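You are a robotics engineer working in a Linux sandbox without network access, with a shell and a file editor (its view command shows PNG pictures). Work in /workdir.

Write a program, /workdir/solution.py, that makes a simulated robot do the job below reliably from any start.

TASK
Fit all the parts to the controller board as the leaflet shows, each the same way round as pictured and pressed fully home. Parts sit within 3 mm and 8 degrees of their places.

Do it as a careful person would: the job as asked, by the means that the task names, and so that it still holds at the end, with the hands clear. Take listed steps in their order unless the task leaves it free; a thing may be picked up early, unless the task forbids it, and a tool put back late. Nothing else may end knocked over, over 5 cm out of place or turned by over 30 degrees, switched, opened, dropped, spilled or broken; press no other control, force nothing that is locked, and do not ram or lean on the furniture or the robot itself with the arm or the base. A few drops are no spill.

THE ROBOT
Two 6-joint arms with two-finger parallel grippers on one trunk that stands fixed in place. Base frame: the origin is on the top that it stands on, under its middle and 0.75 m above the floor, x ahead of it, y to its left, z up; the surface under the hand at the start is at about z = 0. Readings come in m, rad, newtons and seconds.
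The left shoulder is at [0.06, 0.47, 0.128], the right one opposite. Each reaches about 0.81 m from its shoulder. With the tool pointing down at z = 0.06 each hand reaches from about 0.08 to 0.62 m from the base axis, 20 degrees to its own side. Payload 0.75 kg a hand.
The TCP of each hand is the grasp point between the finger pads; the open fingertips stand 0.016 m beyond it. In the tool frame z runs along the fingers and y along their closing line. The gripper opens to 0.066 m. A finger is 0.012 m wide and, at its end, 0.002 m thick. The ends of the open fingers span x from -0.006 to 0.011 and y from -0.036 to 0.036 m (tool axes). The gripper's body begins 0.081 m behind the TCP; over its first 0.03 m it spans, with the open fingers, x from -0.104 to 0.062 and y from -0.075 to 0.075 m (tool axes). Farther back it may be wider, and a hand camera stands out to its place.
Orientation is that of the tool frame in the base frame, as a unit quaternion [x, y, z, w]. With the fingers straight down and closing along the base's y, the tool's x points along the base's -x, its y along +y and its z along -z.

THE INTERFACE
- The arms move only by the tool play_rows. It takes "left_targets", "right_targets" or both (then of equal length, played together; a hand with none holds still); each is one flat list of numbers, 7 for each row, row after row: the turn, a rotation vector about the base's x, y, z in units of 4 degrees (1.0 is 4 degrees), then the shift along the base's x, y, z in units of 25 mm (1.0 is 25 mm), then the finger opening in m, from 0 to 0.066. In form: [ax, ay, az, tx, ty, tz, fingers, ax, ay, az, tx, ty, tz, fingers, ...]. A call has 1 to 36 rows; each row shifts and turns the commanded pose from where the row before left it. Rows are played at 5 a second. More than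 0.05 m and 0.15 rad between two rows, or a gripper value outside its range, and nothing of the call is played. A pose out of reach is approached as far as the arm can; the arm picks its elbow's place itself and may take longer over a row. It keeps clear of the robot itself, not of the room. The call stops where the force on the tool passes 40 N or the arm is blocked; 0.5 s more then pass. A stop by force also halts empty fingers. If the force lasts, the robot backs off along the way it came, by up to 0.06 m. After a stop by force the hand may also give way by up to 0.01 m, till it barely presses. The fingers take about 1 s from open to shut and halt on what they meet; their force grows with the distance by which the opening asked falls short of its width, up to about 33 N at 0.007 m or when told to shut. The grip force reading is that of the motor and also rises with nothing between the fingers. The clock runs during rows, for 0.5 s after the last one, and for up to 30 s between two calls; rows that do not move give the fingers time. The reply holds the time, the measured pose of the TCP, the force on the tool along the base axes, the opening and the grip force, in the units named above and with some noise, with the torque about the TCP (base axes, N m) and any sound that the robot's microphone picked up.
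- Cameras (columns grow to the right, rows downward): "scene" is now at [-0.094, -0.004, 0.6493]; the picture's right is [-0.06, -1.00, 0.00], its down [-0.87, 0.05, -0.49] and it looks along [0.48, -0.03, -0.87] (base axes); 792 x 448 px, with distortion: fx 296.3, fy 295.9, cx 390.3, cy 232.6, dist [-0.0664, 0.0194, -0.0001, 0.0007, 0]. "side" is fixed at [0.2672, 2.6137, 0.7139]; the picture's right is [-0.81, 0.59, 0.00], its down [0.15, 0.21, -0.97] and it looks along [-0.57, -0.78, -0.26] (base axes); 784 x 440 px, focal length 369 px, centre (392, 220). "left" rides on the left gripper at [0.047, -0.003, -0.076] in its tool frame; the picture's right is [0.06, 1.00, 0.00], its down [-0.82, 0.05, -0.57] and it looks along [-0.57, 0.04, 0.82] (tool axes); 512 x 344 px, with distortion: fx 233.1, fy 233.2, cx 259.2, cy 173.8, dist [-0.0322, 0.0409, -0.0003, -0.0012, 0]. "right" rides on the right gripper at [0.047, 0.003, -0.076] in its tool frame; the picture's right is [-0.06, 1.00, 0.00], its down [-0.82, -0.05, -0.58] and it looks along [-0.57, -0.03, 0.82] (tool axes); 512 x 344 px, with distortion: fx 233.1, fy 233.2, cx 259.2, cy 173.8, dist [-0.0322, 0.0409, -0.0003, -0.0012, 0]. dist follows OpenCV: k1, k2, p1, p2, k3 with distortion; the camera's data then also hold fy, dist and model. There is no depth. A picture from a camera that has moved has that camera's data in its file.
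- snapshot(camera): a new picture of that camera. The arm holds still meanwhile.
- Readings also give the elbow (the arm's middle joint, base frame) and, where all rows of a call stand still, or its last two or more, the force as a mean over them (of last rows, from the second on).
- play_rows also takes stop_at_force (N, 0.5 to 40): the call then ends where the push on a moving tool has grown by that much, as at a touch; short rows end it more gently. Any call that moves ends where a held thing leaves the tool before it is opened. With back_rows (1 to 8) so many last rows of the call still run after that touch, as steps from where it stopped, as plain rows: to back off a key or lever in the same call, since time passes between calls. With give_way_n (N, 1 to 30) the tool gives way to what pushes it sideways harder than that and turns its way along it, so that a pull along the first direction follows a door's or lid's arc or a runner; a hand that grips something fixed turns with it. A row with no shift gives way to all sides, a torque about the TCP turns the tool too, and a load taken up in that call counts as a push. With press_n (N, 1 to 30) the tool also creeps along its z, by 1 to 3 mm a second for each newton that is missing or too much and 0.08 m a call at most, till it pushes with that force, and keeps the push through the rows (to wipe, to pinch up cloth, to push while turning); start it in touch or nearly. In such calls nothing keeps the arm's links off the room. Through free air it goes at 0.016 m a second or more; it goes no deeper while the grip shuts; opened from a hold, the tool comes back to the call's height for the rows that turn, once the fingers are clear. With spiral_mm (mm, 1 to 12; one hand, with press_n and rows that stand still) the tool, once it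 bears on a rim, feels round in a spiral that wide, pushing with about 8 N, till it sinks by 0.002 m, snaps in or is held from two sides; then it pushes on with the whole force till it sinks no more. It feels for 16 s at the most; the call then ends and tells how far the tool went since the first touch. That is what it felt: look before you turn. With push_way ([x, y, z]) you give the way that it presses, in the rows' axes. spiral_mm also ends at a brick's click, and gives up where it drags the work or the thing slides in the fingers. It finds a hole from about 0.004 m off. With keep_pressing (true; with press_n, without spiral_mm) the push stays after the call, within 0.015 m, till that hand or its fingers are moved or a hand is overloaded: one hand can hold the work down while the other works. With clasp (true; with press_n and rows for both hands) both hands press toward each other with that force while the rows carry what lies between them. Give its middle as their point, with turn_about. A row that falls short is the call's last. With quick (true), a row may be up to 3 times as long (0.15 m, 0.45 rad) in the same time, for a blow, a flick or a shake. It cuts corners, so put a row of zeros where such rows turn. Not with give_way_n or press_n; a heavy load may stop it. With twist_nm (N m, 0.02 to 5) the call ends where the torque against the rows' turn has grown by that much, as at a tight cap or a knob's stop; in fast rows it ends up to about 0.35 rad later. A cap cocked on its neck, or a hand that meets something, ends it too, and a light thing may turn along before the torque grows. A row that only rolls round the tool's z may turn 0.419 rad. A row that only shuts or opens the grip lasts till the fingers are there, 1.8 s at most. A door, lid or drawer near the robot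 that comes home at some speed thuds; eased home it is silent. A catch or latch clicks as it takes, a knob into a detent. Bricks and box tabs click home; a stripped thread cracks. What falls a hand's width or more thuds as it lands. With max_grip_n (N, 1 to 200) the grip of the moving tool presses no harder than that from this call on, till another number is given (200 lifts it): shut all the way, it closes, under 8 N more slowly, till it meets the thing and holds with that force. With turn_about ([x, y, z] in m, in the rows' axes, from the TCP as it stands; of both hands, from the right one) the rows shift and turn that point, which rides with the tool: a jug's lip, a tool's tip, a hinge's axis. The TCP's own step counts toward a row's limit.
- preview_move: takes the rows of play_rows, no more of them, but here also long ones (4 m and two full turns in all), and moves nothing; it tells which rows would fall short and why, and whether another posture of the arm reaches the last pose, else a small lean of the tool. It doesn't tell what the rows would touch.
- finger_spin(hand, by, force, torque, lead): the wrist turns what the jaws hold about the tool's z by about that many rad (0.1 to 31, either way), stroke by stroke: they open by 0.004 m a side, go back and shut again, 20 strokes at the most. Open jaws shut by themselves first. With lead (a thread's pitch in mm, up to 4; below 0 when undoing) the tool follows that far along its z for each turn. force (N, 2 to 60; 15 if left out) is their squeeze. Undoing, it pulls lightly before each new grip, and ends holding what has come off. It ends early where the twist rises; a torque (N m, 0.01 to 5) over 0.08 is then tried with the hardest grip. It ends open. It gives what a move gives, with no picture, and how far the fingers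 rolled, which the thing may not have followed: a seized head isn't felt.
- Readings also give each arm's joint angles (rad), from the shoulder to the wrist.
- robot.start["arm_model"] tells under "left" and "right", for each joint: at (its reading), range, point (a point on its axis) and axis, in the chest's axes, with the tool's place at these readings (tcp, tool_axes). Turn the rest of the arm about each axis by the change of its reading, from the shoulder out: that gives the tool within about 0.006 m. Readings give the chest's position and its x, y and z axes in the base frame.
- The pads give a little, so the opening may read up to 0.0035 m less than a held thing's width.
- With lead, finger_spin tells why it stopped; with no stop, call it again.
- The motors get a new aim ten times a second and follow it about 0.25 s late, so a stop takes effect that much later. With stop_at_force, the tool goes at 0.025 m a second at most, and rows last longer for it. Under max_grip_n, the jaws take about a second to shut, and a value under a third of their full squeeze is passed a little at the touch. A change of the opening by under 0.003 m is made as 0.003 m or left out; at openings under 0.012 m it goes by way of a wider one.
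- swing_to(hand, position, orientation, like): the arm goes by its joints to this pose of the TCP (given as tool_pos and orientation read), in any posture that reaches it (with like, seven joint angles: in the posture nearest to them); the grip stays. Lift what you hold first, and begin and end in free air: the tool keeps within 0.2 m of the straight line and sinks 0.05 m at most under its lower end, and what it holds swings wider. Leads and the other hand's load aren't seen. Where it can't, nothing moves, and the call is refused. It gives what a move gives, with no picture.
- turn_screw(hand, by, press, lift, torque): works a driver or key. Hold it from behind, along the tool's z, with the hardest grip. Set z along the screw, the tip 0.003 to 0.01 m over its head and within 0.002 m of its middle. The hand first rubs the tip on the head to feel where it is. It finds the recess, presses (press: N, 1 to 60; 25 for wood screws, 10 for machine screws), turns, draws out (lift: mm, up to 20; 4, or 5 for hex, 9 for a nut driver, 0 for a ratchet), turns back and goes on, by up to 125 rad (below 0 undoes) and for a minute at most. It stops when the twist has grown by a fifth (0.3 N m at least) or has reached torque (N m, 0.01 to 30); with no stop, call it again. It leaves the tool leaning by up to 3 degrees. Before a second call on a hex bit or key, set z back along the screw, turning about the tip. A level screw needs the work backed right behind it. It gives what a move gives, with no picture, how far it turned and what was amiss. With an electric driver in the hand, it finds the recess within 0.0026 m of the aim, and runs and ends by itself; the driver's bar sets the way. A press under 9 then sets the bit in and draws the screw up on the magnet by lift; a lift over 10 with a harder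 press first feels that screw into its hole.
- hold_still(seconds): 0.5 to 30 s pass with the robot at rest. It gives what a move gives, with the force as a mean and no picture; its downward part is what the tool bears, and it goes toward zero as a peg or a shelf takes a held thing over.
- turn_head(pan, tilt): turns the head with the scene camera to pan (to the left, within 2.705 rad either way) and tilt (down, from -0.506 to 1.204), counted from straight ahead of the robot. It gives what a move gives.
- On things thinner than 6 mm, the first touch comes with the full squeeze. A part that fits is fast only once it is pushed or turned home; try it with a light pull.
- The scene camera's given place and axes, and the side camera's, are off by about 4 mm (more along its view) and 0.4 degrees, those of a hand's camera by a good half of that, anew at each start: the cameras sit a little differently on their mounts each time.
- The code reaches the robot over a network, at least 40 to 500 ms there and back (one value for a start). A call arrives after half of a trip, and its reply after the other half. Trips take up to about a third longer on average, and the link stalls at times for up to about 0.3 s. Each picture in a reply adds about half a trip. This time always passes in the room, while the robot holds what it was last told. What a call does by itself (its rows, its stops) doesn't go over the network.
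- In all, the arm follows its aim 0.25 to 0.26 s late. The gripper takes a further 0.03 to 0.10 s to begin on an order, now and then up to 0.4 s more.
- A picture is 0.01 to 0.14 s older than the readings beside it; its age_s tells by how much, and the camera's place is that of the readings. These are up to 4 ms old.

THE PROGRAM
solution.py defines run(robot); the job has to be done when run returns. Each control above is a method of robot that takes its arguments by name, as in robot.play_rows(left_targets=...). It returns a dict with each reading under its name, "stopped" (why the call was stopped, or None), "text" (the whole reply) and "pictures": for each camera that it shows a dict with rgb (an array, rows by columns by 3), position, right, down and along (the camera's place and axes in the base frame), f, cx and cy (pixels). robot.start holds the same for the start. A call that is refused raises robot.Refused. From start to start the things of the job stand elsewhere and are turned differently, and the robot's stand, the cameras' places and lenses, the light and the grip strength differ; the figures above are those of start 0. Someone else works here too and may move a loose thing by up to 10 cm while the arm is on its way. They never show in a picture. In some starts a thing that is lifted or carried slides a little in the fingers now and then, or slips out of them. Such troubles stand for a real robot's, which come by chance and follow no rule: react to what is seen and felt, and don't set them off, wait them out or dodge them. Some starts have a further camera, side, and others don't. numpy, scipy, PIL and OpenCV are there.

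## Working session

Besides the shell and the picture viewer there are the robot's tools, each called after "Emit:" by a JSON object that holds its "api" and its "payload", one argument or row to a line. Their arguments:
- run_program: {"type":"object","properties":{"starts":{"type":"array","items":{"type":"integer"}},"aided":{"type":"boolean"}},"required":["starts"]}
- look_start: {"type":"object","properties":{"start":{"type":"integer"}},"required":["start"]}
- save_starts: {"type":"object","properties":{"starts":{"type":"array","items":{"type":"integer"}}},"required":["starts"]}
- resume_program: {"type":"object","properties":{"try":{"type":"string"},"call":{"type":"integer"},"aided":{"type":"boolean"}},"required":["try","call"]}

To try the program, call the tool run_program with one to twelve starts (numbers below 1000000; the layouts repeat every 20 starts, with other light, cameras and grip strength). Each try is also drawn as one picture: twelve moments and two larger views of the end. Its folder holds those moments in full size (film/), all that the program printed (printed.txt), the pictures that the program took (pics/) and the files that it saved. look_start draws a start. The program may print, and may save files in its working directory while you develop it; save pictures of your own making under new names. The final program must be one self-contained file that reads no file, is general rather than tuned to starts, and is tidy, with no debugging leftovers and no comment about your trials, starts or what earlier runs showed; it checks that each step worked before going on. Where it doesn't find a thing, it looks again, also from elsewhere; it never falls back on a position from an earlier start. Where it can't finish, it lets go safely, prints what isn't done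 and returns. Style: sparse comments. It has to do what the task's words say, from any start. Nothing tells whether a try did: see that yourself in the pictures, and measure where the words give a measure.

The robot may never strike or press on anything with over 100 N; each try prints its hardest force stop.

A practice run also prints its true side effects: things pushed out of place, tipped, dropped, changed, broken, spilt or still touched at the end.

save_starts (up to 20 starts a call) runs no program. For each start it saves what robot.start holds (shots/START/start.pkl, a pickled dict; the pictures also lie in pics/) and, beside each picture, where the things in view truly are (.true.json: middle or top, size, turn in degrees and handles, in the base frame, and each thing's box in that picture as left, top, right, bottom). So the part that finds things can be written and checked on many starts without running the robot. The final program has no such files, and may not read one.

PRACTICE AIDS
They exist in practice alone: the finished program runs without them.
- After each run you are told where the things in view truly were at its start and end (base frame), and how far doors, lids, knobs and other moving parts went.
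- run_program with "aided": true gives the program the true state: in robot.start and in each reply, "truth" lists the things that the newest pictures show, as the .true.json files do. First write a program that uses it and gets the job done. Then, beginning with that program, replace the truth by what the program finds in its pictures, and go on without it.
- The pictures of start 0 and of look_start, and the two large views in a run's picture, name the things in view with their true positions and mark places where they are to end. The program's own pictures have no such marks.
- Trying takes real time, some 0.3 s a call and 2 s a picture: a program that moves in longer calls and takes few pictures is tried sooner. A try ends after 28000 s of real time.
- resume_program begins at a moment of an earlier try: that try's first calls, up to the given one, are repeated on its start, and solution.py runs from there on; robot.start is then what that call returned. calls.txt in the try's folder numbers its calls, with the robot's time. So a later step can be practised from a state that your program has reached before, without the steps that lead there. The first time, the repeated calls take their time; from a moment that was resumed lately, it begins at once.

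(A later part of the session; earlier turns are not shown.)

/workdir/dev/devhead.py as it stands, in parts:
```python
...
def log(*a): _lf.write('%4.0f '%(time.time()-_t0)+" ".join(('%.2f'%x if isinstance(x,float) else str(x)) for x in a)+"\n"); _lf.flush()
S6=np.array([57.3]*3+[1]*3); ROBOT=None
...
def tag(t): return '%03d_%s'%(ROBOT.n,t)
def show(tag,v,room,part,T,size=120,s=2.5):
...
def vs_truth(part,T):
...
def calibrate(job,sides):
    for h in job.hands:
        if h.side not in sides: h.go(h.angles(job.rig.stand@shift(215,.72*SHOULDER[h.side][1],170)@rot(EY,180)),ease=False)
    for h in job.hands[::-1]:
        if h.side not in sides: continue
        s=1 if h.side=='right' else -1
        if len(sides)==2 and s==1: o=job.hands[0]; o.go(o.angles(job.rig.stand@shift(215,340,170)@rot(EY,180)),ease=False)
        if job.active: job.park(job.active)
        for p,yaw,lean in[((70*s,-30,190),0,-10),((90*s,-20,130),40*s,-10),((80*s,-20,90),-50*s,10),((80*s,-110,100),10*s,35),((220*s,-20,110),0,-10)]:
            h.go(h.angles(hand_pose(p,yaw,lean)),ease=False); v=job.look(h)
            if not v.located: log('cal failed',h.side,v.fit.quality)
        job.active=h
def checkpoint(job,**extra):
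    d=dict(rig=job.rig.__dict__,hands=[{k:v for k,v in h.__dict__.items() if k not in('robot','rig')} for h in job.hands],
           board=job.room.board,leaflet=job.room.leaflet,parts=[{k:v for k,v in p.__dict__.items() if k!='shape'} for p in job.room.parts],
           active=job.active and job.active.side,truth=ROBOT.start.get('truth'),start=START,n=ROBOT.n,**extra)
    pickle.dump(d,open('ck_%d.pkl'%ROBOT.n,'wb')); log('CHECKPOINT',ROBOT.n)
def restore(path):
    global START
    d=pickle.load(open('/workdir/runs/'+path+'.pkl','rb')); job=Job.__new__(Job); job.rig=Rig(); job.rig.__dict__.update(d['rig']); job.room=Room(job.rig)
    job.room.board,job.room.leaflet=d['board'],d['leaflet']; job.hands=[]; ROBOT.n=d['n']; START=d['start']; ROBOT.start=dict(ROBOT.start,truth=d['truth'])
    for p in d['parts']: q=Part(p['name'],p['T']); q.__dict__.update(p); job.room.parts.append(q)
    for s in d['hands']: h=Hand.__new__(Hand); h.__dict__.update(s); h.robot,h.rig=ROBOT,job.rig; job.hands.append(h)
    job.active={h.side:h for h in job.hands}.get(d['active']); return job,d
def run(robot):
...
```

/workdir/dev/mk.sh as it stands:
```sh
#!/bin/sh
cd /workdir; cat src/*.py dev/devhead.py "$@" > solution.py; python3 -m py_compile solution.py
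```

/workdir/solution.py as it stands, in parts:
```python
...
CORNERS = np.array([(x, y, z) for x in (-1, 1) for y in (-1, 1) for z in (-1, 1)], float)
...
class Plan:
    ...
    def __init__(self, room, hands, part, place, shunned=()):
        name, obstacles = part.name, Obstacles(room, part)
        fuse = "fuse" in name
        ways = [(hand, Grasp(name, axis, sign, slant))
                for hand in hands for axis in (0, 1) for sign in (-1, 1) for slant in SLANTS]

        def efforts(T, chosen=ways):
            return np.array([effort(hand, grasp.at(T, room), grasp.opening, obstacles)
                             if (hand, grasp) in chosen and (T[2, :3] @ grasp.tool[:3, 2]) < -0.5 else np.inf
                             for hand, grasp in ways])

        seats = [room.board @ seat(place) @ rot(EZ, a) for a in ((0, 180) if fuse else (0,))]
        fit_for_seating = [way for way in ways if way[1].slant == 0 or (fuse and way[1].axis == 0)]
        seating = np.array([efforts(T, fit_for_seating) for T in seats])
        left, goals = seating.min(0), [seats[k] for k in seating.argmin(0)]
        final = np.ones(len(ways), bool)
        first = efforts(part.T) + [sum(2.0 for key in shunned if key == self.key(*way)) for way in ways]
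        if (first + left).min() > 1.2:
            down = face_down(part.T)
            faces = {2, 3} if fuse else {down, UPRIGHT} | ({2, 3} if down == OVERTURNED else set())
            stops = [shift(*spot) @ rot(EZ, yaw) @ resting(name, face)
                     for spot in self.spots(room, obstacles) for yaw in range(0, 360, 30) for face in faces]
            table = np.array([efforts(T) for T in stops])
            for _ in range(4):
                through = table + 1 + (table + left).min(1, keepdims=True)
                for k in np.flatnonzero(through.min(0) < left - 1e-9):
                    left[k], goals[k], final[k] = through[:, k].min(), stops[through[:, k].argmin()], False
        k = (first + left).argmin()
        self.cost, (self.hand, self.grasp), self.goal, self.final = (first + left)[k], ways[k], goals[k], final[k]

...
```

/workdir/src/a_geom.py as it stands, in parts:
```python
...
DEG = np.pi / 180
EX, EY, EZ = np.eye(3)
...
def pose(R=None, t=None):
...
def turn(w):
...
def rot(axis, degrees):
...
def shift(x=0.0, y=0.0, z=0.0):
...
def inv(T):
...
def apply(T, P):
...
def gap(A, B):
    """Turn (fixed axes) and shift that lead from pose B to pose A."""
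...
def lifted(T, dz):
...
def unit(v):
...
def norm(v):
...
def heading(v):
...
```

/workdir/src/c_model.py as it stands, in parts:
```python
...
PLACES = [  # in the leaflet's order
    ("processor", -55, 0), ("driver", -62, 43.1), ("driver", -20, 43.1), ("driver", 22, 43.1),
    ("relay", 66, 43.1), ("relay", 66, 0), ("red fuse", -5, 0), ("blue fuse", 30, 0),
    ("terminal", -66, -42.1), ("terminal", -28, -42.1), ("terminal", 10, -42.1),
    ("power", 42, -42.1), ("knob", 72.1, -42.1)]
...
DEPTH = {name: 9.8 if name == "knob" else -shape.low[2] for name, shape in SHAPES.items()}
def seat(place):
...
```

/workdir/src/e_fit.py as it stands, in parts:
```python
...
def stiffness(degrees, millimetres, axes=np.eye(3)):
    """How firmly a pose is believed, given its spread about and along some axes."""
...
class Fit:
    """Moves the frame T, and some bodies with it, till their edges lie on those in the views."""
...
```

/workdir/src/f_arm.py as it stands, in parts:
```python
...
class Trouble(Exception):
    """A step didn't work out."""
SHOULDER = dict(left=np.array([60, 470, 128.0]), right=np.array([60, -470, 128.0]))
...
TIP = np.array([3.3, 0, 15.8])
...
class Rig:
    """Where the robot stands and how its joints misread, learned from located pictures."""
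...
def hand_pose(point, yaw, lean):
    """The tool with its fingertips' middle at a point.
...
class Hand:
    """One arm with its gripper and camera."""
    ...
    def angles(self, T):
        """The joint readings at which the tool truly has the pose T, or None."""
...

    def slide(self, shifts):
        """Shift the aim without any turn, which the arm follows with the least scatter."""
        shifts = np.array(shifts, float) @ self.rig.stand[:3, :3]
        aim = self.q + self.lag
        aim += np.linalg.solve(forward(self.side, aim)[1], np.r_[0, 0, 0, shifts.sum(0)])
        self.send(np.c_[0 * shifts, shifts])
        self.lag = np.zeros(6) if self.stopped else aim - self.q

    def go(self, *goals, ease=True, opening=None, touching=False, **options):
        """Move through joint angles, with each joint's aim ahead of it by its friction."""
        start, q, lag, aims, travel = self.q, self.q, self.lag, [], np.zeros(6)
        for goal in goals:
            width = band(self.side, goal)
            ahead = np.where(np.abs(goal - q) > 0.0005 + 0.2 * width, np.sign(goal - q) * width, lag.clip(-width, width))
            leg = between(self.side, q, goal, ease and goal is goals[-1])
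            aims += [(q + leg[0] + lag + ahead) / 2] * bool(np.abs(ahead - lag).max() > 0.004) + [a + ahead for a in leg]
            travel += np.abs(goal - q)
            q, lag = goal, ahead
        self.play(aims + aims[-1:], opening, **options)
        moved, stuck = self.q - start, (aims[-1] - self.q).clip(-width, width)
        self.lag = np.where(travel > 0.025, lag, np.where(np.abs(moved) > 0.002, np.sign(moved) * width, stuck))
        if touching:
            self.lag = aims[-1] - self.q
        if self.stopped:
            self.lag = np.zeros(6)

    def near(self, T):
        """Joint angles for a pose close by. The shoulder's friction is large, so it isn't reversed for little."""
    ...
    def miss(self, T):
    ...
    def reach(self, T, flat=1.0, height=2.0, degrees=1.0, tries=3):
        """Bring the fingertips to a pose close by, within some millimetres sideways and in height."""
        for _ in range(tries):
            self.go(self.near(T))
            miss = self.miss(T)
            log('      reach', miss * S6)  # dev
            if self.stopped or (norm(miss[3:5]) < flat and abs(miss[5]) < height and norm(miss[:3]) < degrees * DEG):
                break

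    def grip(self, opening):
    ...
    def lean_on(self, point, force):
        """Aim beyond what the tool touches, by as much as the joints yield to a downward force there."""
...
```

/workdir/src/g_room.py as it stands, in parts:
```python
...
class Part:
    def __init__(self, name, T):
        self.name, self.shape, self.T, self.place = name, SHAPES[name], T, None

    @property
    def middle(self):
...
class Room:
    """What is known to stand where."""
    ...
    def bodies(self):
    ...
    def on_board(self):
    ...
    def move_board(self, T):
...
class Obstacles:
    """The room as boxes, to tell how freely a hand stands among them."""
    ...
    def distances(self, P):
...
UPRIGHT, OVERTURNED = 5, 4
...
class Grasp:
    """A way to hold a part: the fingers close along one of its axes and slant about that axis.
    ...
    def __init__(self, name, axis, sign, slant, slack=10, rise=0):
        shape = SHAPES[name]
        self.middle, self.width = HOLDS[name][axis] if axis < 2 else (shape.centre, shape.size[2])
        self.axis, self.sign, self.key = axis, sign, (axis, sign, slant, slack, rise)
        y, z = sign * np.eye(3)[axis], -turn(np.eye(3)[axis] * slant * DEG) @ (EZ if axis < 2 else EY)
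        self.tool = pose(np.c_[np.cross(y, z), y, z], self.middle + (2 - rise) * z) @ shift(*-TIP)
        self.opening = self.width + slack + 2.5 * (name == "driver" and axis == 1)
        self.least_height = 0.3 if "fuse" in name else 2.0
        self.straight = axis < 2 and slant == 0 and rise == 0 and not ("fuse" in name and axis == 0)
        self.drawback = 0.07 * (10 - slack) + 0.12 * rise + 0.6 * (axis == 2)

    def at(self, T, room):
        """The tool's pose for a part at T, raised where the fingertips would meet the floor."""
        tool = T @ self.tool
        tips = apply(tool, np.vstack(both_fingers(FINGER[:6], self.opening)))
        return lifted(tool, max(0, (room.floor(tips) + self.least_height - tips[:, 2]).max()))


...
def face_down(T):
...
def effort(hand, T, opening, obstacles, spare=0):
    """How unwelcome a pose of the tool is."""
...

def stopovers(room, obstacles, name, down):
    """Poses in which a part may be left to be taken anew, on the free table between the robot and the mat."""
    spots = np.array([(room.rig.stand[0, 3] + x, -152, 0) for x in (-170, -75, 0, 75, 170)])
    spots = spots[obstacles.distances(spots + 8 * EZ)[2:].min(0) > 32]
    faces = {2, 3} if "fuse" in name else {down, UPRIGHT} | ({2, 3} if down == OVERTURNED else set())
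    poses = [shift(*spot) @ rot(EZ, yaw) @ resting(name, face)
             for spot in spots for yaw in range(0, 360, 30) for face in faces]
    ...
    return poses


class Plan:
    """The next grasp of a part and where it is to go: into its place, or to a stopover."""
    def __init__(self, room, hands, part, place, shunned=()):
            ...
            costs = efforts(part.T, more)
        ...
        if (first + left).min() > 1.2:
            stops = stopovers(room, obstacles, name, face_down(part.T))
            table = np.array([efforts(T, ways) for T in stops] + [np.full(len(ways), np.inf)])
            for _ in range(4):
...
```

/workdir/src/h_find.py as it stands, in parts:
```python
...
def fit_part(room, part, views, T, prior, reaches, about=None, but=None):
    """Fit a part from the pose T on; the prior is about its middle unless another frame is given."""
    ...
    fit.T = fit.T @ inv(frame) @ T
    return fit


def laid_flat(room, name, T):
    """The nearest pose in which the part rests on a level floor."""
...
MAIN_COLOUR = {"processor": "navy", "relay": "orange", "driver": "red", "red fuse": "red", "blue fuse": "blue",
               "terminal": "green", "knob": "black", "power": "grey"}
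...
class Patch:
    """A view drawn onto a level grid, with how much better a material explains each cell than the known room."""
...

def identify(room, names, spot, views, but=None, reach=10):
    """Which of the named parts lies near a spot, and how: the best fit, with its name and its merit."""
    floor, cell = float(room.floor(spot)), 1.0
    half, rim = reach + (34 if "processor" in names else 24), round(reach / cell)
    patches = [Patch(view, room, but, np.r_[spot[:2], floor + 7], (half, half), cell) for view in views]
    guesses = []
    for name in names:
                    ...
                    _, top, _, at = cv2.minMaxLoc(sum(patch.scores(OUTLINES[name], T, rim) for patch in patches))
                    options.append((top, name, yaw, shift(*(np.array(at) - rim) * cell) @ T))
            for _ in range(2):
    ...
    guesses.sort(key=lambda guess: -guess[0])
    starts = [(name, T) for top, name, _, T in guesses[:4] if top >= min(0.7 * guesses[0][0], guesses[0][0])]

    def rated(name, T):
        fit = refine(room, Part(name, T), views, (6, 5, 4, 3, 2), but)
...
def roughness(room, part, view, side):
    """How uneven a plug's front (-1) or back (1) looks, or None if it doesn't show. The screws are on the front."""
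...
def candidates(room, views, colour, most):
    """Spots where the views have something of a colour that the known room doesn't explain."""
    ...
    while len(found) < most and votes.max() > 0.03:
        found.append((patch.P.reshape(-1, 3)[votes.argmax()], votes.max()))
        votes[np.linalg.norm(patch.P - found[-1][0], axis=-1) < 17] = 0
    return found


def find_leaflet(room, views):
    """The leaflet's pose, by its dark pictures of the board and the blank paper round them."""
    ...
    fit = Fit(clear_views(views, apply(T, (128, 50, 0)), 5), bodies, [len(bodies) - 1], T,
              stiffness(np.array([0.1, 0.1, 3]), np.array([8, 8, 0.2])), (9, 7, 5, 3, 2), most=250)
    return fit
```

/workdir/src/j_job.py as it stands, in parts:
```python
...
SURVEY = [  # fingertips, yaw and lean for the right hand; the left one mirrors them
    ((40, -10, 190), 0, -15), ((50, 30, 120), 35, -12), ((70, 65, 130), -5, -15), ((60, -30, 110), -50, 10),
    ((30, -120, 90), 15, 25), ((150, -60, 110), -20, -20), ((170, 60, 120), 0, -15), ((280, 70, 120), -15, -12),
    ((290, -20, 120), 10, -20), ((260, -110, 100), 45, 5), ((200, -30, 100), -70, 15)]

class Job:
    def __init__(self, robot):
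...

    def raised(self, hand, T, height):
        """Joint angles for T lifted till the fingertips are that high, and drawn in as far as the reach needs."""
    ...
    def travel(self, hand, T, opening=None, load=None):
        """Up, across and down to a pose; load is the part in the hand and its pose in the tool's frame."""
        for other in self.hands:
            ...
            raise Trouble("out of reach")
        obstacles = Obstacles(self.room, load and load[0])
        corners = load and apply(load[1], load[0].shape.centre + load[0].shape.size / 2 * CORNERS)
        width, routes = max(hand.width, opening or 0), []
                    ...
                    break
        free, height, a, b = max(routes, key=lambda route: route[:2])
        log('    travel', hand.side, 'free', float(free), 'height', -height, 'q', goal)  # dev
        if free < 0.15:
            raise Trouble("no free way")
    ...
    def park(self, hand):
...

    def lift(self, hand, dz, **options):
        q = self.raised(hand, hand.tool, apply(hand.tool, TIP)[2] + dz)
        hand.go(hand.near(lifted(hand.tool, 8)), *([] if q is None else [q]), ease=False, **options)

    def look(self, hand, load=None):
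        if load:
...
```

```bash
cd /workdir && export OMP_NUM_THREADS=1 && python3 - <<'E'
s=open('src/f_arm.py').read()
a=s.index('    def slide(self'); b=s.index('    def go(self')
s=s[:a]+s[b:]
s=s.replace("ease=True, opening=None, touching=False, **options","ease=True, opening=None, **options").replace('''        if touching:
            self.lag = aims[-1] - self.q
''','')
s=s.replace("            log('      reach', miss * S6)  # dev\n","")
open('src/f_arm.py','w').write(s)

s=open('src/g_room.py').read()
s=s.replace('''        self.opening = self.width + slack + 2.5 * (name == "driver" and axis == 1)
''','''        self.rights_it = "fuse" in name and axis == 1
        self.opening = self.width + slack + 2.5 * (name == "driver" and axis == 1) + 6 * self.rights_it
''')
s=s.replace('''        tool = T @ self.tool
        tips''','''        if self.rights_it and T[2, 2] > 0.8:
            T = T @ rot(EX, -np.arctan2(T[2, 1], T[2, 2]) / DEG)
        tool = T @ self.tool
        tips''')
s=s.replace('''def stopovers(room, obstacles, name, down):''','''def stopovers(room, obstacles, name, faces):''')
s=s.replace('''    faces = {2, 3} if "fuse" in name else {down, UPRIGHT} | ({2, 3} if down == OVERTURNED else set())
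''','''    faces = {2, 3} if "fuse" in name else faces
''')
s=s.replace('''            stops = stopovers(room, obstacles, name, face_down(part.T))
''','''            down = face_down(part.T)
            stops = stopovers(room, obstacles, name, {down, UPRIGHT} | ({2, 3} if down == OVERTURNED else set()))
''')
open('src/g_room.py','w').write(s)

s=open('src/h_find.py').read()
s=s.replace('''def identify(room, names, spot, views, but=None, reach=10):
    """Which of the named parts lies near a spot, and how: the best fit, with its name and its merit."""
    floor, cell = float(room.floor(spot)), 1.0
    half, rim = reach + (34 if "processor" in names else 24), round(reach / cell)
    patches = [Patch(view, room, but, np.r_[spot[:2], floor + 7], (half, half), cell) for view in views]
''','''def identify(room, names, spot, views, but=None):
    """Which of the named parts lies near a spot, and how. but is that part, if the room already holds it."""
    rim, half = (18, 52) if "processor" in names else (12, 36)
    patches = [Patch(view, room, but, np.r_[spot[:2], room.floor(spot) + 7], (half, half), 1.0) for view in views]
''')
s=s.replace("shift(*(np.array(at) - rim) * cell) @ T","shift(*np.array(at) - rim) @ T")
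s=s.replace('''    def rated(name, T):''','''    starts += [(but.name, but.T)] if but else []

    def rated(name, T):''').replace("guesses[0][0])]\n\n    starts +=","guesses[0][0])]\n    starts +=")
s=s.replace('''        found.append((patch.P.reshape(-1, 3)[votes.argmax()], votes.max()))
        votes[np.linalg.norm(patch.P - found[-1][0], axis=-1) < 17] = 0
    return found
''','''        found.append(patch.P.reshape(-1, 3)[votes.argmax()])
        votes[np.linalg.norm(patch.P - found[-1], axis=-1) < 17] = 0
    return found
''')
s=s.replace('''    return fit
''' if False else '''most=250)
    return fit
''','''most=250)
    return fit.T if fit.quality > 0.3 else T
''')
open('src/h_find.py','w').write(s)
E
cat > src/i_seat.py <<'E'
# ---------------------------------------------------------------- seating a part

class Seating:
    """Feels a held part into its socket and presses it home.

    The arm scatters by about as much as the socket allows, so the part is set down lightly again
    and again, each time where the opening is likeliest to be, till it sinks.
    """
    SPOTS = np.mgrid[-3:3.01:0.1, -3:3.01:0.1].reshape(2, -1).T

    def __init__(self, job, hand, load, place):
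        self.job, self.hand, self.load, self.place = job, hand, load, place
        self.depth, self.foot = DEPTH[load.part.name], shift(z=load.part.shape.low[2])
        self.bias, hand.heard = np.zeros(6), ""

    @property
    def mouth(self):
        return lifted(self.job.room.board @ seat(self.place), self.depth)

    def offset(self):
        """Where the part's foot is, counted from the socket's mouth."""
        return gap(self.hand.tool @ self.load.G @ self.foot, self.mouth @ self.foot)[3:]

    def peck(self, aim, beyond, gain):
        hand = self.hand
        q = hand.angles(shift(*aim) @ self.mouth @ inv(self.load.G))
        if q is None:
            raise Trouble("out of reach")
        hand.peck(q + self.bias, beyond)
        self.load.check()
        at = self.offset()
        if at[2] > -0.5 or gain > 0.5:
            self.bias -= gain * (hand.q - q) * (1, 0, 1, 1, 1, 1)
        log('    peck', np.array(aim, float), '->', at, 'F %.0f' % hand.force[2])  # dev
        return at

    def take_bearings(self):
        """Rest the part on the rim, which tells its height, and measure the rest in a picture."""
        job, hand, load = self.job, self.hand, self.load
        aside = 2.4 * unit(hand.tool[:2, 1])
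        aside *= np.sign(aside @ (self.mouth[:3, 3] - apply(job.rig.stand, SHOULDER[hand.side]))[:2])
        self.peck(aside, -4, 1)
        self.peck(aside, 6, 0.6)
        view = job.look(hand, load)
        job.find_board(view)
        was = self.offset()  # dev
        T = lifted(hand.tool @ load.G, -self.offset()[2])
        prior = stiffness(np.array([0.4, 1.5, 0.5]), np.array([1.5, 0.4, 1.5]), hand.tool[:3, :3])
        fit = fit_part(job.room, load.part, [view], T, prior + stiffness(90, np.array([99, 99, 0.1])), (4, 3, 2, 2),
                       pose(t=(T @ self.foot)[:3, 3]))
        load.G = inv(hand.tool) @ fit.T
        log('    touch', fit.quality, 'was', was, 'now', self.offset(), vs_truth(load.part, fit.T), 'board', (gap(job.room.board, np.eye(4)) * S6)[2:5])  # dev
        show(tag('touch'), view, job.room, load.part, fit.T)  # dev
        if fit.quality < 0.2:
            raise Trouble("has shifted in the fingers")

    def press(self):
        """Push harder and harder as long as the part is in the opening; tells if it went home."""
        hand = self.hand
        for force, least in ((10, 0.7), (14, 1.3), (18, 1.7), (22, 1.7), (26, 1.7), (30, 1.7), (34, 1.7)):
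            hand.lean_on((hand.tool @ self.load.G)[:3, 3], force)
            sunk = -self.offset()[2]
            log('      press', force, self.offset(), hand.force.round(0))  # dev
            if "snap" in hand.heard or sunk < least or hand.stopped:
                break
        return "snap" in hand.heard or sunk > self.depth - 0.8

    def run(self):
        spots = self.SPOTS
        for spread in (0.45, 0.6, 0.8):
            self.take_bearings()
            far = np.sum(spots ** 2, 1) / spread ** 2
            odds = np.exp(-far / 2) + 0.03 * np.exp(-far / 12)
            for _ in range(11):
                chance = cv2.GaussianBlur(odds.reshape(61, 61), (0, 0), 6)
                at = self.peck(spots[chance.argmax()], 6, 0.4)
                if "snap" in self.hand.heard or (at[2] < -0.3 and self.press()):
                    return
                odds *= 1 - 0.9 * np.exp(-np.sum(((spots - at[:2]) / (0.55, 0.7)) ** 4, 1))
        raise Trouble("won't go in")


E
python3 - <<'E'
s=open('/workdir/src/j_job.py').read()
head=s[:s.index('class Job:')]
about=s[s.index('    def raised(self'):s.index('    def look(self')]
about=about.replace('''"""Up, across and down to a pose; load is the part in the hand and its pose in the tool's frame."""''','''"""Up, across and down to a pose."""''')
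about=about.replace("load and load[0])","load and load.part)").replace("apply(load[1], load[0].shape.centre + load[0].shape.size / 2 * CORNERS)","apply(load.G, load.part.shape.centre + load.part.shape.size / 2 * CORNERS)")
about=about.replace("        log('    travel', hand.side, 'free', float(free), 'height', -height, 'q', goal)  # dev\n","        if free < 0.6: log('    travel', hand.side, 'free', float(free), 'height', -height, 'q', goal)  # dev\n")
about=about.replace("        free, height, a, b = max(routes, key=lambda route: route[:2])","        free, height, a, b = max(routes, key=lambda route: route[:2], default=(0, 0, None, None))")
about=about.replace('''    def lift(self, hand, dz, **options):''','''    def lift(self, hand, dz):''').replace("ease=False, **options)","ease=False)")
body='''class Load:
    """A part in a hand; G is its pose in the tool's frame."""

    def __init__(self, hand, part, grasp):
        self.hand, self.part, self.grasp = hand, part, grasp
        G = inv(hand.tool) @ part.T
        middle, squared = apply(G, grasp.middle), pose(turn(np.cross(grasp.sign * G[:3, grasp.axis], EY)))
        self.G = shift(middle[0], 0, middle[2]) @ squared @ shift(*-middle) @ G

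    def check(self):
        self.part.T = self.hand.tool @ self.G
        if not -3.5 < self.hand.width - self.grasp.width < 3:
            raise Trouble("isn't held as it should be")


class Job:
    def __init__(self, robot):
        self.rig = Rig()
        self.room = Room(self.rig)
        self.hands = [Hand(robot, self.rig, side) for side in SHOULDER]
        self.active, self.load, self.sweeps = None, None, 0

    # ------------------------------------------------------------ getting about

'''+about+'''    # ------------------------------------------------------------ looking

    def look(self, hand, load=None):
        if load:
            load.check()
        return hand.look(self.room.bodies(), [0] + self.room.on_board())

    def find_board(self, view):
        """The board can slide on the mat, so it is placed anew in each picture that matters."""
        room = self.room
        fit = Fit([view], room.bodies(), room.on_board(), room.board,
                  stiffness(np.array([0.05, 0.05, 2]), np.array([3, 3, 0.1])), (4, 3, 2, 2))
        if fit.quality > 0.3 and fit.support > 25:
            room.move_board(shift(*fit.T[:2, 3]) @ rot(EZ, heading(fit.T[:3, 0])))

    def sweep(self):
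        """Pictures of the whole table from both hands, each time from other poses. They also teach the arms' errors."""
        views, vary = [], (0, 1, -1)[self.sweeps % 3]
        self.sweeps += 1
        self.park(self.active or self.hands[0])
        for hand, s in zip(self.hands[::-1], (1, -1)):
            for (x, y, z), yaw, lean in SURVEY:
                q = hand.angles(hand_pose((s * (x + 20 * vary), y - 15 * abs(vary), z), s * (yaw + 15 * vary), lean))
                if q is not None:
                    hand.go(q, ease=False)
                    views.append(self.look(hand))
            if s == 1:
                self.park(hand)
        self.active = hand
        return [view for view in views if view.located]

    def peer(self, spot, views, part=None, side=None):
        """A close picture of a spot, from the given side or else from another one than the views so far."""
        obstacles, options = Obstacles(self.room, part), []
        taken = [unit((view.T[:3, 3] - spot) * (1, 1, 0)) for view in views]
        for hand in self.hands:
            for yaw in range(-180, 180, 30):
                for lean, away, worse in ((25, 42, 0), (8, 48, 0.25), (25, 70, 0.3), (0, 85, 0.6)):
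                    T = hand_pose(spot, yaw, lean) @ shift(z=-away)
                    sight = apply(T, hand.mount[:3, 3]) - spot
                    alike = [unit(sight * (1, 1, 0)) @ way for way in taken]
                    cost = sum(0.8 * max(0, a) ** 2 + 0.1 * a * a for a in alike) if side is None else -3 * unit(sight) @ side
                    cost += worse + 0.3 * (hand is not self.active) + 0.03 * norm(gap(T, hand.tool)[:3])
                    cost += 1.0 * (obstacles.distances(spot + np.arange(6, 90, 3)[:, None] * unit(sight))[2:].min() < 2)
                    options.append((cost + effort(hand, T, 66, obstacles, 8), hand, T))
        cost, hand, T = min(options, key=lambda option: option[0])
        if cost == np.inf:
            raise Trouble("can't be seen")
        self.travel(hand, T, 66)
        return self.look(hand)

    def examine(self, names, spot, part=None, views=()):
        """The fit of one of the named parts at a spot, from two close pictures or more, or None."""
        views = list(views)
        for count in (2, 3, 4):
            while len(views) < count:
                views.append(self.peer(spot, views, part))
            fit = identify(self.room, names, spot, views[count > 2:], part)
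            log('  examine', names, spot, count, fit.name, 'q', fit.quality, 'share', float(fit.share), 'face', face_down(fit.T), vs_truth(Part(fit.name, fit.T), fit.T))  # dev
            show(tag('exam'), views[-1], self.room, part or Part(fit.name, fit.T), fit.T)  # dev
            if fit.convincing:
                return fit
            if fit.share < 0.1:
                break
        return None

    def missing(self):
        names = [place[0] for place in PLACES]
        for part in self.room.parts:
            names.remove(part.name)
        return names

    def search(self):
        """Look over the table and examine whatever has the colour of a part that is missing."""
        room, views = self.room, self.sweep()
        if len(views) < 6:
            return
        room.leaflet = find_leaflet(room, views)
        for colour in dict.fromkeys(MAIN_COLOUR.values()):
            tried, vain = [], 0
            while vain < 3:
                names = sorted({name for name in self.missing() if MAIN_COLOUR[name] == colour})
                spots = [spot for spot in (candidates(room, views, colour, 8) if names else [])
                         if all(norm(spot - other) > 12 for other in tried)]
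                if not spots:
                    break
                tried.append(spots[0])
                try:
                    fit = self.examine(names, spots[0])
                except Trouble:
                    fit = None
                if fit:
                    room.parts.append(Part(fit.name, fit.T))
                vain += not fit

    def inspect(self, part, views=()):
        """Measure a loose part anew; if it has gone, it counts as missing."""
        fit = self.examine([part.name], part.middle, part, views)
        if not fit:
            self.room.parts.remove(part)
            raise Trouble("has gone")
        alike = [fit.T] + [fit.T @ rot(EZ, 180)] * (part.name not in ("processor", "driver"))
        part.T, part.known = min(alike, key=lambda T: norm(gap(T, part.T)[:3])), True

    def find_screws(self, part):
        """Tell a standing plug's front from its back."""
        found = {-1: [], 1: []}
        for side in found:
            view = self.peer(part.middle, [], part, side * part.T[:3, 1])
            for s in found:
                found[s].append(roughness(self.room, part, view, s))
        front, back = (max([r for r in found[s] if r is not None], default=0.065) for s in (-1, 1))
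        log('  screws', found)  # dev
        if back > front:
            part.T = part.T @ rot(EZ, 180)

    # ------------------------------------------------------------ handling

    def pick(self, hand, part, grasp):
        room = self.room
        self.travel(hand, lifted(grasp.at(part.T, room), 30), grasp.opening)
        view = self.look(hand)
        fit = fit_part(room, part, [view], part.T, stiffness(np.array([0.7, 0.7, 2]), np.array([2, 2, 0.3])), (6, 4, 3, 2, 2))
        log('  seen', fit.quality, 'kit', view.fit.quality, 'moved', apply(fit.T, part.shape.centre) - part.middle, vs_truth(part, fit.T))  # dev
        show(tag('pick'), view, room, part, fit.T)  # dev
        if fit.quality < 0.25:
            raise Trouble("isn't where it was")
        part.T = fit.T
        T = grasp.at(part.T, room)
        hand.reach(lifted(T, 13), 1.5, 3, 2)
        hand.reach(T, 1.2, 1.3, 1.5)
        if hand.stopped or norm(hand.miss(T)[3:]) > 3.5:
            raise Trouble("the fingers can't get at it")
        hand.grip(0)
        log('  gripped', float(hand.width), 'of', float(grasp.width), 'miss', hand.miss(T) * S6)  # dev
        load = Load(hand, part, grasp)
        load.check()
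        self.load = load
        self.lift(hand, 30)
        load.check()

    def look_at_load(self):
        """Take a picture and measure in it how the part sits in the fingers."""
        load = self.load
        view = self.look(load.hand, load)
        tool = load.hand.tool
        steady, slid = (
            fit_part(self.room, load.part, [view], tool @ load.G,
                     stiffness(np.array(degrees), np.array(millimetres), tool[:3, :3]), reaches, tool @ shift(*TIP))
            for degrees, millimetres, reaches in (((0.3, 0.3, 0.4), (0.5, 0.3, 0.4), (3, 2, 2)),
                                                  ((1, 10, 1), (4, 0.4, 4), (12, 9, 6, 4, 3, 2, 2))))
        fit = slid if slid.support > 1.3 * steady.support else steady
        log('  in hand', steady.quality, gap(inv(tool) @ steady.T, load.G) * S6, 'SLID' if fit is slid else 'slid', slid.quality, gap(inv(tool) @ slid.T, load.G) * S6, vs_truth(load.part, fit.T))  # dev
        show(tag('hand'), view, self.room, load.part, fit.T)  # dev
        load.G = inv(tool) @ fit.T
        load.check()
        return view

    def let_go(self):
        load, self.load = self.load, None
        load.hand.grip(load.grasp.opening)
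        self.lift(load.hand, 38)
        return self.look(load.hand)

    def put_down(self, goal):
        load, hand, part = self.load, self.load.hand, self.load.part
        self.travel(hand, lifted(goal, 25) @ inv(load.G), load=load)
        self.look_at_load()
        if effort(hand, lifted(goal, 2) @ inv(load.G), hand.width, Obstacles(self.room, part)) == np.inf:
            raise Trouble("has shifted in the fingers")
        hand.reach(lifted(goal, 9) @ inv(load.G), 1.5, 3, 2)
        hand.reach(lifted(goal, -1.2) @ inv(load.G), 4, 1.7, 2)
        part.T, part.known = laid_flat(self.room, part.name, hand.tool @ load.G), False
        self.inspect(part, [self.let_go()])

    def insert(self, place):
        room, load, hand, part = self.room, self.load, self.load.hand, self.load.part
        goal, depth = room.board @ seat(place), DEPTH[part.name]
        self.travel(hand, lifted(goal, depth + 22) @ inv(load.G), load=load)
        hand.go(hand.near(lifted(goal, depth + 8) @ inv(load.G)))
        self.find_board(self.look_at_load())
        T = room.board @ seat(place) @ inv(load.G)
        if T[2, 2] > -0.97 or effort(hand, T, hand.width, Obstacles(room, part)) == np.inf:
            raise Trouble("has shifted in the fingers")
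        checkpoint(self, place=place)  # dev
        Seating(self, hand, load, place).run()
        snapped = "snap" in hand.heard
        hand.lean_on((hand.tool @ load.G)[:3, 3], 0)
        part.T = room.board @ seat(place)
        view = self.let_go()
        self.find_board(view)
        goal = room.board @ seat(place)
        fit = fit_part(room, part, [view], goal, stiffness(2, np.array([0.3, 0.3, 3])), (6, 4, 3, 2, 2))
        log('  DONE', part.name, snapped, fit.quality, gap(fit.T, goal) * S6, vs_truth(part, goal))  # dev
        show(tag('done'), view, room, part, fit.T)  # dev
        if fit.quality < 0.2 or abs(fit.T[2, 3] - goal[2, 3]) > (2.0 if snapped else 0.7):
            part.T = fit.T
            raise Trouble("isn't home")
        part.T, part.place = goal, place

    # ------------------------------------------------------------ the whole job

    def recover(self):
        """Get the hand clear and empty after a trouble."""
        hand, load = self.active, self.load
        if hand is None:
            return
        if load and hand.width < 1.5:
            load = self.load = None
        if not load:
            hand.grip(min(66, max(hand.opening, hand.width + 6)))
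        if apply(hand.tool, TIP)[2] < 65:
            self.lift(hand, 35)
        if load:
            load.grasp.width = hand.width
            load.grasp.opening = min(66, hand.width + 12)
            self.look_at_load()
            obstacles = Obstacles(self.room, load.part)
            stops = stopovers(self.room, obstacles, load.part.name, {UPRIGHT, 2, 3, 0, 1, OVERTURNED})
            self.put_down(min(stops, key=lambda T: effort(hand, lifted(T, 1) @ inv(load.G), load.grasp.opening, obstacles)
                              + 0.4 * (face_down(T) != UPRIGHT)))

    def step(self, place, shunned):
        """Bring a part one grasp nearer to its place."""
        room, name = self.room, place[0]
        if not any(part.name == name and not part.place for part in room.parts):
            self.search()
        loose = [part for part in room.parts if part.name == name and not part.place]
        if not loose:
            raise Trouble("isn't to be found")
        part = min(loose, key=lambda p: 1000 * p.troubles - 300 * p.handled + norm(p.middle[:2] - place[1:]))
        plan = None
        try:
            if not part.known:
                self.inspect(part)
            if name in ("terminal", "power") and face_down(part.T) == UPRIGHT:
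                self.find_screws(part)
            plan = Plan(room, self.hands, part, place, shunned)
            log('PLAN', place, part.middle, 'face', face_down(part.T), 'cost', float(plan.cost), plan.hand.side, plan.grasp.key, None if plan.stopover is None else plan.stopover[:3, 3], 'call', ROBOT.n)  # dev
            if plan.cost == np.inf:
                raise Trouble("can't be grasped")
            self.pick(plan.hand, part, plan.grasp)
            part.handled = True
            if plan.stopover is None:
                self.insert(place)
            else:
                self.put_down(plan.stopover)
        except Trouble:
            part.known = False
            part.troubles += 0.2
            if plan and plan.stopover is not None:
                shunned.append((plan.hand.side, plan.grasp.key))
            raise

    def fit_all(self):
        """Fit the parts in the leaflet's order; returns what is left undone."""
        undone = []
        for place in PLACES:
            shunned, troubles = [], []
            for _ in range(16):
                try:
                    if troubles and troubles[-1]:
                        self.recover()
                    self.step(place, shunned)
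                    troubles.append(None)
                except Trouble as trouble:
                    log('TROUBLE', trouble, 'call', ROBOT.n)  # dev
                    troubles.append(trouble)
                if any(part.place == place for part in self.room.parts):
                    break
            else:
                undone.append(f"{place[0]}: {troubles[-1]}")
        return undone
'''
open('/workdir/src/j_job.py','w').write(head+body)
s=open('/workdir/src/g_room.py').read()
s=s.replace('''SHAPES[name], T, None
''','''SHAPES[name], T, None
        self.known, self.handled, self.troubles = True, False, 0
''')
open('/workdir/src/g_room.py','w').write(s)
s=open('/workdir/dev/devhead.py').read()
s=s.replace("active=job.active and job.active.side,","active=job.active and job.active.side,sweeps=job.sweeps,load=job.load and (job.load.hand.side,job.room.parts.index(job.load.part),job.load.grasp.__dict__,job.load.G),")
s=s.replace("; log('CHECKPOINT',ROBOT.n)","")
s=s.replace("job.active={h.side:h for h in job.hands}.get(d['active']); return job,d","""H={h.side:h for h in job.hands}; job.active=H.get(d['active']); job.sweeps=d['sweeps']; job.load=None
    if d['load']:
        L=job.load=Load.__new__(Load); L.hand,L.part,L.grasp,L.G=H[d['load'][0]],job.room.parts[d['load'][1]],Grasp.__new__(Grasp),d['load'][3]; L.grasp.__dict__.update(d['load'][2])
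    return job,d""")
open('/workdir/dev/devhead.py','w').write(s)
E
cat > dev/exp_all.py <<'E'
def main(robot):
    job=Job(robot); log('UNDONE',job.fit_all()); job.park(job.active)
E
sed -i 's/            plan = Plan(room, self.hands, part, place, shunned)/            checkpoint(self, place=place)  # dev\n&/' src/j_job.py
dev/mk.sh dev/exp_all.py
```

```text
(no output)
```

Emit:
{"api": "run_program", "payload": {
  "starts": [2,8,9,12],
  "aided": true
}}

```text
start 2: the program ran to its end; ended at 7374 s after 2758 calls; force stops 5, the hardest at 43 N; side effects: none; picture: runs/030_start2/film.png
truly, at the start (base frame, m): processor module middle [0.346, 0.26, 0.008], turned 118.0 degrees; driver module middle [0.426, 0.07, 0.014], turned 163.0 degrees; driver module middle [0.276, 0.255, 0.008], turned 42.0 degrees; driver module middle [0.453, -0.049, 0.012], turned 96.0 degrees; plug-in relay middle [0.335, 0.068, 0.014], turned 24.0 degrees; plug-in relay middle [0.279, -0.212, 0.014], turned 103.0 degrees; blade fuse middle [0.31, 0.238, 0.002], turned -52.0 degrees; blade fuse middle [0.405, 0.206, 0.008], turned 108.0 degrees; terminal plug middle [0.302, -0.331, 0.013], turned 1.0 degrees; terminal plug middle [0.423, -0.239, 0.013], turned 104.0 degrees; terminal plug middle [0.364, -0.242, 0.013], turned 9.0 degrees; power plug middle [0.39, -0.201, 0.012], turned 163.0 degrees; speed knob middle [0.244, -0.248, 0.014], turned 104.0 degrees; controller board middle [0.325, -0.07, 0.023], turned -90.0 degrees; controller kit board middle [0.325, -0.07, 0.008], turned -90.0 degrees; controller leaflet middle [0.556, -0.064, 0.133], turned -91.0 degrees
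truly, at the end (base frame, m): processor module middle [0.172, -0.167, 0.008], turned 120.0 degrees; driver module middle [0.365, -0.096, 0.036], turned -88.0 degrees; driver module middle [0.364, -0.054, 0.036], turned -88.0 degrees; driver module middle [0.135, -0.376, 0.01], turned -58.0 degrees; plug-in relay middle [0.099, -0.335, 0.01], turned 150.0 degrees; plug-in relay middle [0.367, -0.14, 0.04], turned -88.0 degrees; blade fuse middle [0.321, -0.071, 0.034], turned -89.0 degrees; blade fuse middle [0.322, -0.106, 0.034], turned -88.0 degrees; terminal plug middle [0.28, -0.087, 0.036], turned -88.0 degrees; terminal plug middle [0.278, -0.049, 0.035], turned -88.0 degrees; terminal plug middle [0.277, -0.011, 0.035], turned -88.0 degrees; power plug middle [0.174, 0.004, 0.011], turned 60.0 degrees; speed knob middle [0.282, -0.149, 0.037], turned 108.0 degrees; test lead middle [0.204, 0.437, 0.009]; test lead middle [0.288, 0.437, 0.009]; test lead middle [0.372, 0.438, 0.009]

start 8: the program ran to its end; ended at 3385 s after 1294 calls; force stops 2, the hardest at 40 N; side effects: none; picture: runs/030_start8/film.png
truly, at the start (base frame, m): processor module middle [0.389, 0.258, 0.008], turned 170.0 degrees; driver module middle [0.337, 0.067, 0.014], turned -141.0 degrees; driver module middle [0.42, 0.038, 0.014], turned 10.0 degrees; driver module middle [0.311, 0.231, 0.01], turned -55.0 degrees; plug-in relay middle [0.389, -0.271, 0.014], turned 136.0 degrees; plug-in relay middle [0.394, -0.353, 0.014], turned 25.0 degrees; blade fuse middle [0.313, 0.123, 0.008], turned 116.0 degrees; blade fuse middle [0.382, 0.059, 0.008], turned -70.0 degrees; terminal plug middle [0.304, -0.275, 0.013], turned 149.0 degrees; terminal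 plug middle [0.283, -0.392, 0.007], turned -25.0 degrees; terminal plug middle [0.311, -0.21, 0.013], turned -132.0 degrees; power plug middle [0.289, -0.334, 0.012], turned 80.0 degrees; speed knob middle [0.226, -0.011, 0.014], turned 54.0 degrees; controller board middle [0.325, -0.07, 0.023], turned -90.0 degrees; controller kit board middle [0.325, -0.07, 0.008], turned -90.0 degrees; controller leaflet middle [0.584, -0.071, 0.133], turned -101.0 degrees
truly, at the end (base frame, m): processor module middle [0.154, -0.177, 0.008], turned 121.0 degrees; driver module middle [0.445, 0.002, 0.008], turned -79.0 degrees; driver module middle [0.171, -0.076, 0.012], turned 31.0 degrees; driver module middle [0.473, 0.009, 0.008], turned -18.0 degrees; plug-in relay middle [0.391, -0.271, 0.014], turned 136.0 degrees; plug-in relay middle [0.395, -0.352, 0.014], turned 25.0 degrees; blade fuse middle [0.315, 0.123, 0.008], turned 116.0 degrees; blade fuse middle [0.384, 0.06, 0.008], turned -70.0 degrees; terminal plug middle [0.306, -0.275, 0.013], turned 149.0 degrees; terminal plug middle [0.283, -0.392, 0.007], turned -25.0 degrees; terminal plug middle [0.312, -0.21, 0.013], turned -132.0 degrees; power plug middle [0.29, -0.333, 0.012], turned 82.0 degrees; speed knob middle [0.227, -0.01, 0.014], turned 54.0 degrees; test lead middle [0.204, 0.437, 0.009]; controller board middle [0.321, -0.073, 0.023], turned -88.0 degrees; controller kit board middle [0.326, -0.069, 0.008], turned -90.0 degrees

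start 9: the program did not end by itself; ended at 26672 s after 7648 calls; force stops 17, the hardest at 49 N; side effects: none; picture: runs/030_start9/film.png
truly, at the start (base frame, m): processor module middle [0.326, 0.295, 0.016], turned -64.0 degrees; driver module middle [0.327, 0.229, 0.014], turned 94.0 degrees; driver module middle [0.347, 0.356, 0.012], turned -83.0 degrees; driver module middle [0.371, 0.157, 0.014], turned 162.0 degrees; plug-in relay middle [0.419, -0.12, 0.014], turned -70.0 degrees; plug-in relay middle [0.317, -0.25, 0.014], turned -150.0 degrees; blade fuse middle [0.42, 0.364, 0.002], turned -36.0 degrees; terminal plug middle [0.311, -0.305, 0.007], turned -130.0 degrees; terminal plug middle [0.409, -0.296, 0.007], turned -88.0 degrees; terminal plug middle [0.423, 0.15, 0.013], turned 54.0 degrees; power plug middle [0.353, -0.093, 0.012], turned -19.0 degrees; controller board middle [0.325, 0.03, 0.023], turned -90.0 degrees; controller kit board middle [0.325, 0.03, 0.008], turned -90.0 degrees; controller leaflet middle [0.599, 0.101, 0.133], turned -86.0 degrees; test lead middle [0.372, 0.537, 0.009]; test lead middle [0.288, 0.537, 0.009]
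truly, at the end (base frame, m): driver module middle [0.295, 0.04, 0.016], turned 128.0 degrees; plug-in relay middle [0.3, -0.128, 0.014], turned 148.0 degrees; plug-in relay middle [0.191, -0.203, 0.008], turned -149.0 degrees; blade fuse middle [0.335, 0.036, 0.008], turned -91.0 degrees; power plug middle [0.21, -0.198, 0.012], turned -109.0 degrees; speed knob middle [0.254, -0.061, 0.031], turned 30.0 degrees; controller board middle [0.208, -0.024, 0.021], turned -55.0 degrees; controller kit board middle [0.326, 0.037, 0.008], turned -90.0 degrees; test lead middle [0.204, 0.537, 0.009]; test lead middle [0.288, 0.537, 0.009]; test lead middle [0.372, 0.537, 0.009]; test lead middle [0.456, 0.537, 0.009]; lead board middle [0.456, 0.568, 0.003], turned 0.0 degrees; badge board middle [0.293, -0.22, -0.269], turned -90.0 degrees; controller leaflet middle [0.599, 0.101, 0.133], turned -86.0 degrees; brown mailer front wall middle [0.257, 0.15, -0.27], turned to 0.0 degrees (shut 90.0, open 0.0)
truly, parts that move: brown mailer front wall turns from 90 (shut) to 0 (open) degrees: 0 at the start, 0 to 0 on the way, 0 at the end

start 12: the program ran to its end; ended at 1906 s after 836 calls; force stops 0; side effects: cb power0 is still touched; picture: runs/030_start12/film.png
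truly, at the start (base frame, m): processor module middle [0.387, 0.2, 0.018], turned -90.0 degrees; driver module middle [0.315, 0.389, 0.012], turned 179.0 degrees; driver module middle [0.37, 0.305, 0.014], turned -133.0 degrees; driver module middle [0.354, 0.222, 0.014], turned 81.0 degrees; plug-in relay middle [0.424, 0.022, 0.014], turned -111.0 degrees; plug-in relay middle [0.27, -0.239, 0.014], turned 124.0 degrees; blade fuse middle [0.401, 0.362, 0.002], turned 88.0 degrees; blade fuse middle [0.42, 0.157, 0.008], turned 148.0 degrees; terminal plug middle [0.283, 0.16, 0.013], turned -30.0 degrees; terminal plug middle [0.326, -0.251, 0.013], turned 163.0 degrees; terminal plug middle [0.322, -0.295, 0.007], turned -120.0 degrees; power plug middle [0.269, -0.183, 0.012], turned -100.0 degrees; speed knob middle [0.207, 0.007, 0.008], turned -145.0 degrees; controller board middle [0.325, 0.03, 0.023], turned -90.0 degrees; controller kit board middle [0.325, 0.03, 0.008], turned -90.0 degrees; controller leaflet middle [0.577, 0.105, 0.133], turned -95.0 degrees
truly, at the end (base frame, m): processor module middle [0.324, 0.085, 0.032], turned -90.0 degrees; driver module middle [0.367, 0.008, 0.036], turned -90.0 degrees; driver module middle [0.367, 0.05, 0.036], turned -90.0 degrees; driver module middle [0.367, 0.092, 0.036], turned -90.0 degrees; plug-in relay middle [0.367, -0.036, 0.04], turned -89.0 degrees; plug-in relay middle [0.324, -0.036, 0.04], turned -90.0 degrees; blade fuse middle [0.324, 0.035, 0.034], turned -89.0 degrees; blade fuse middle [0.324, 0.0, 0.034], turned -90.0 degrees; terminal plug middle [0.282, 0.096, 0.035], turned -90.0 degrees; terminal plug middle [0.282, 0.058, 0.035], turned -90.0 degrees; terminal plug middle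 [0.282, 0.02, 0.035], turned -90.0 degrees; power plug middle [0.208, 0.342, 0.152], turned 0.0 degrees; speed knob middle [0.282, -0.042, 0.037], turned -148.0 degrees; test lead middle [0.204, 0.537, 0.009]; test lead middle [0.288, 0.537, 0.009]; orange t-shirt middle [0.365, -0.514, 0.039], its own corners (two of the hem, then the upper outer ends) [[0.37, -0.433, 0.006], [0.388, -0.509, 0.005], [0.267, -0.53, 0.005], [0.438, -0.453, 0.007]], the middle of its top edge [0.313, -0.606, 0.006], 17% lying open
```

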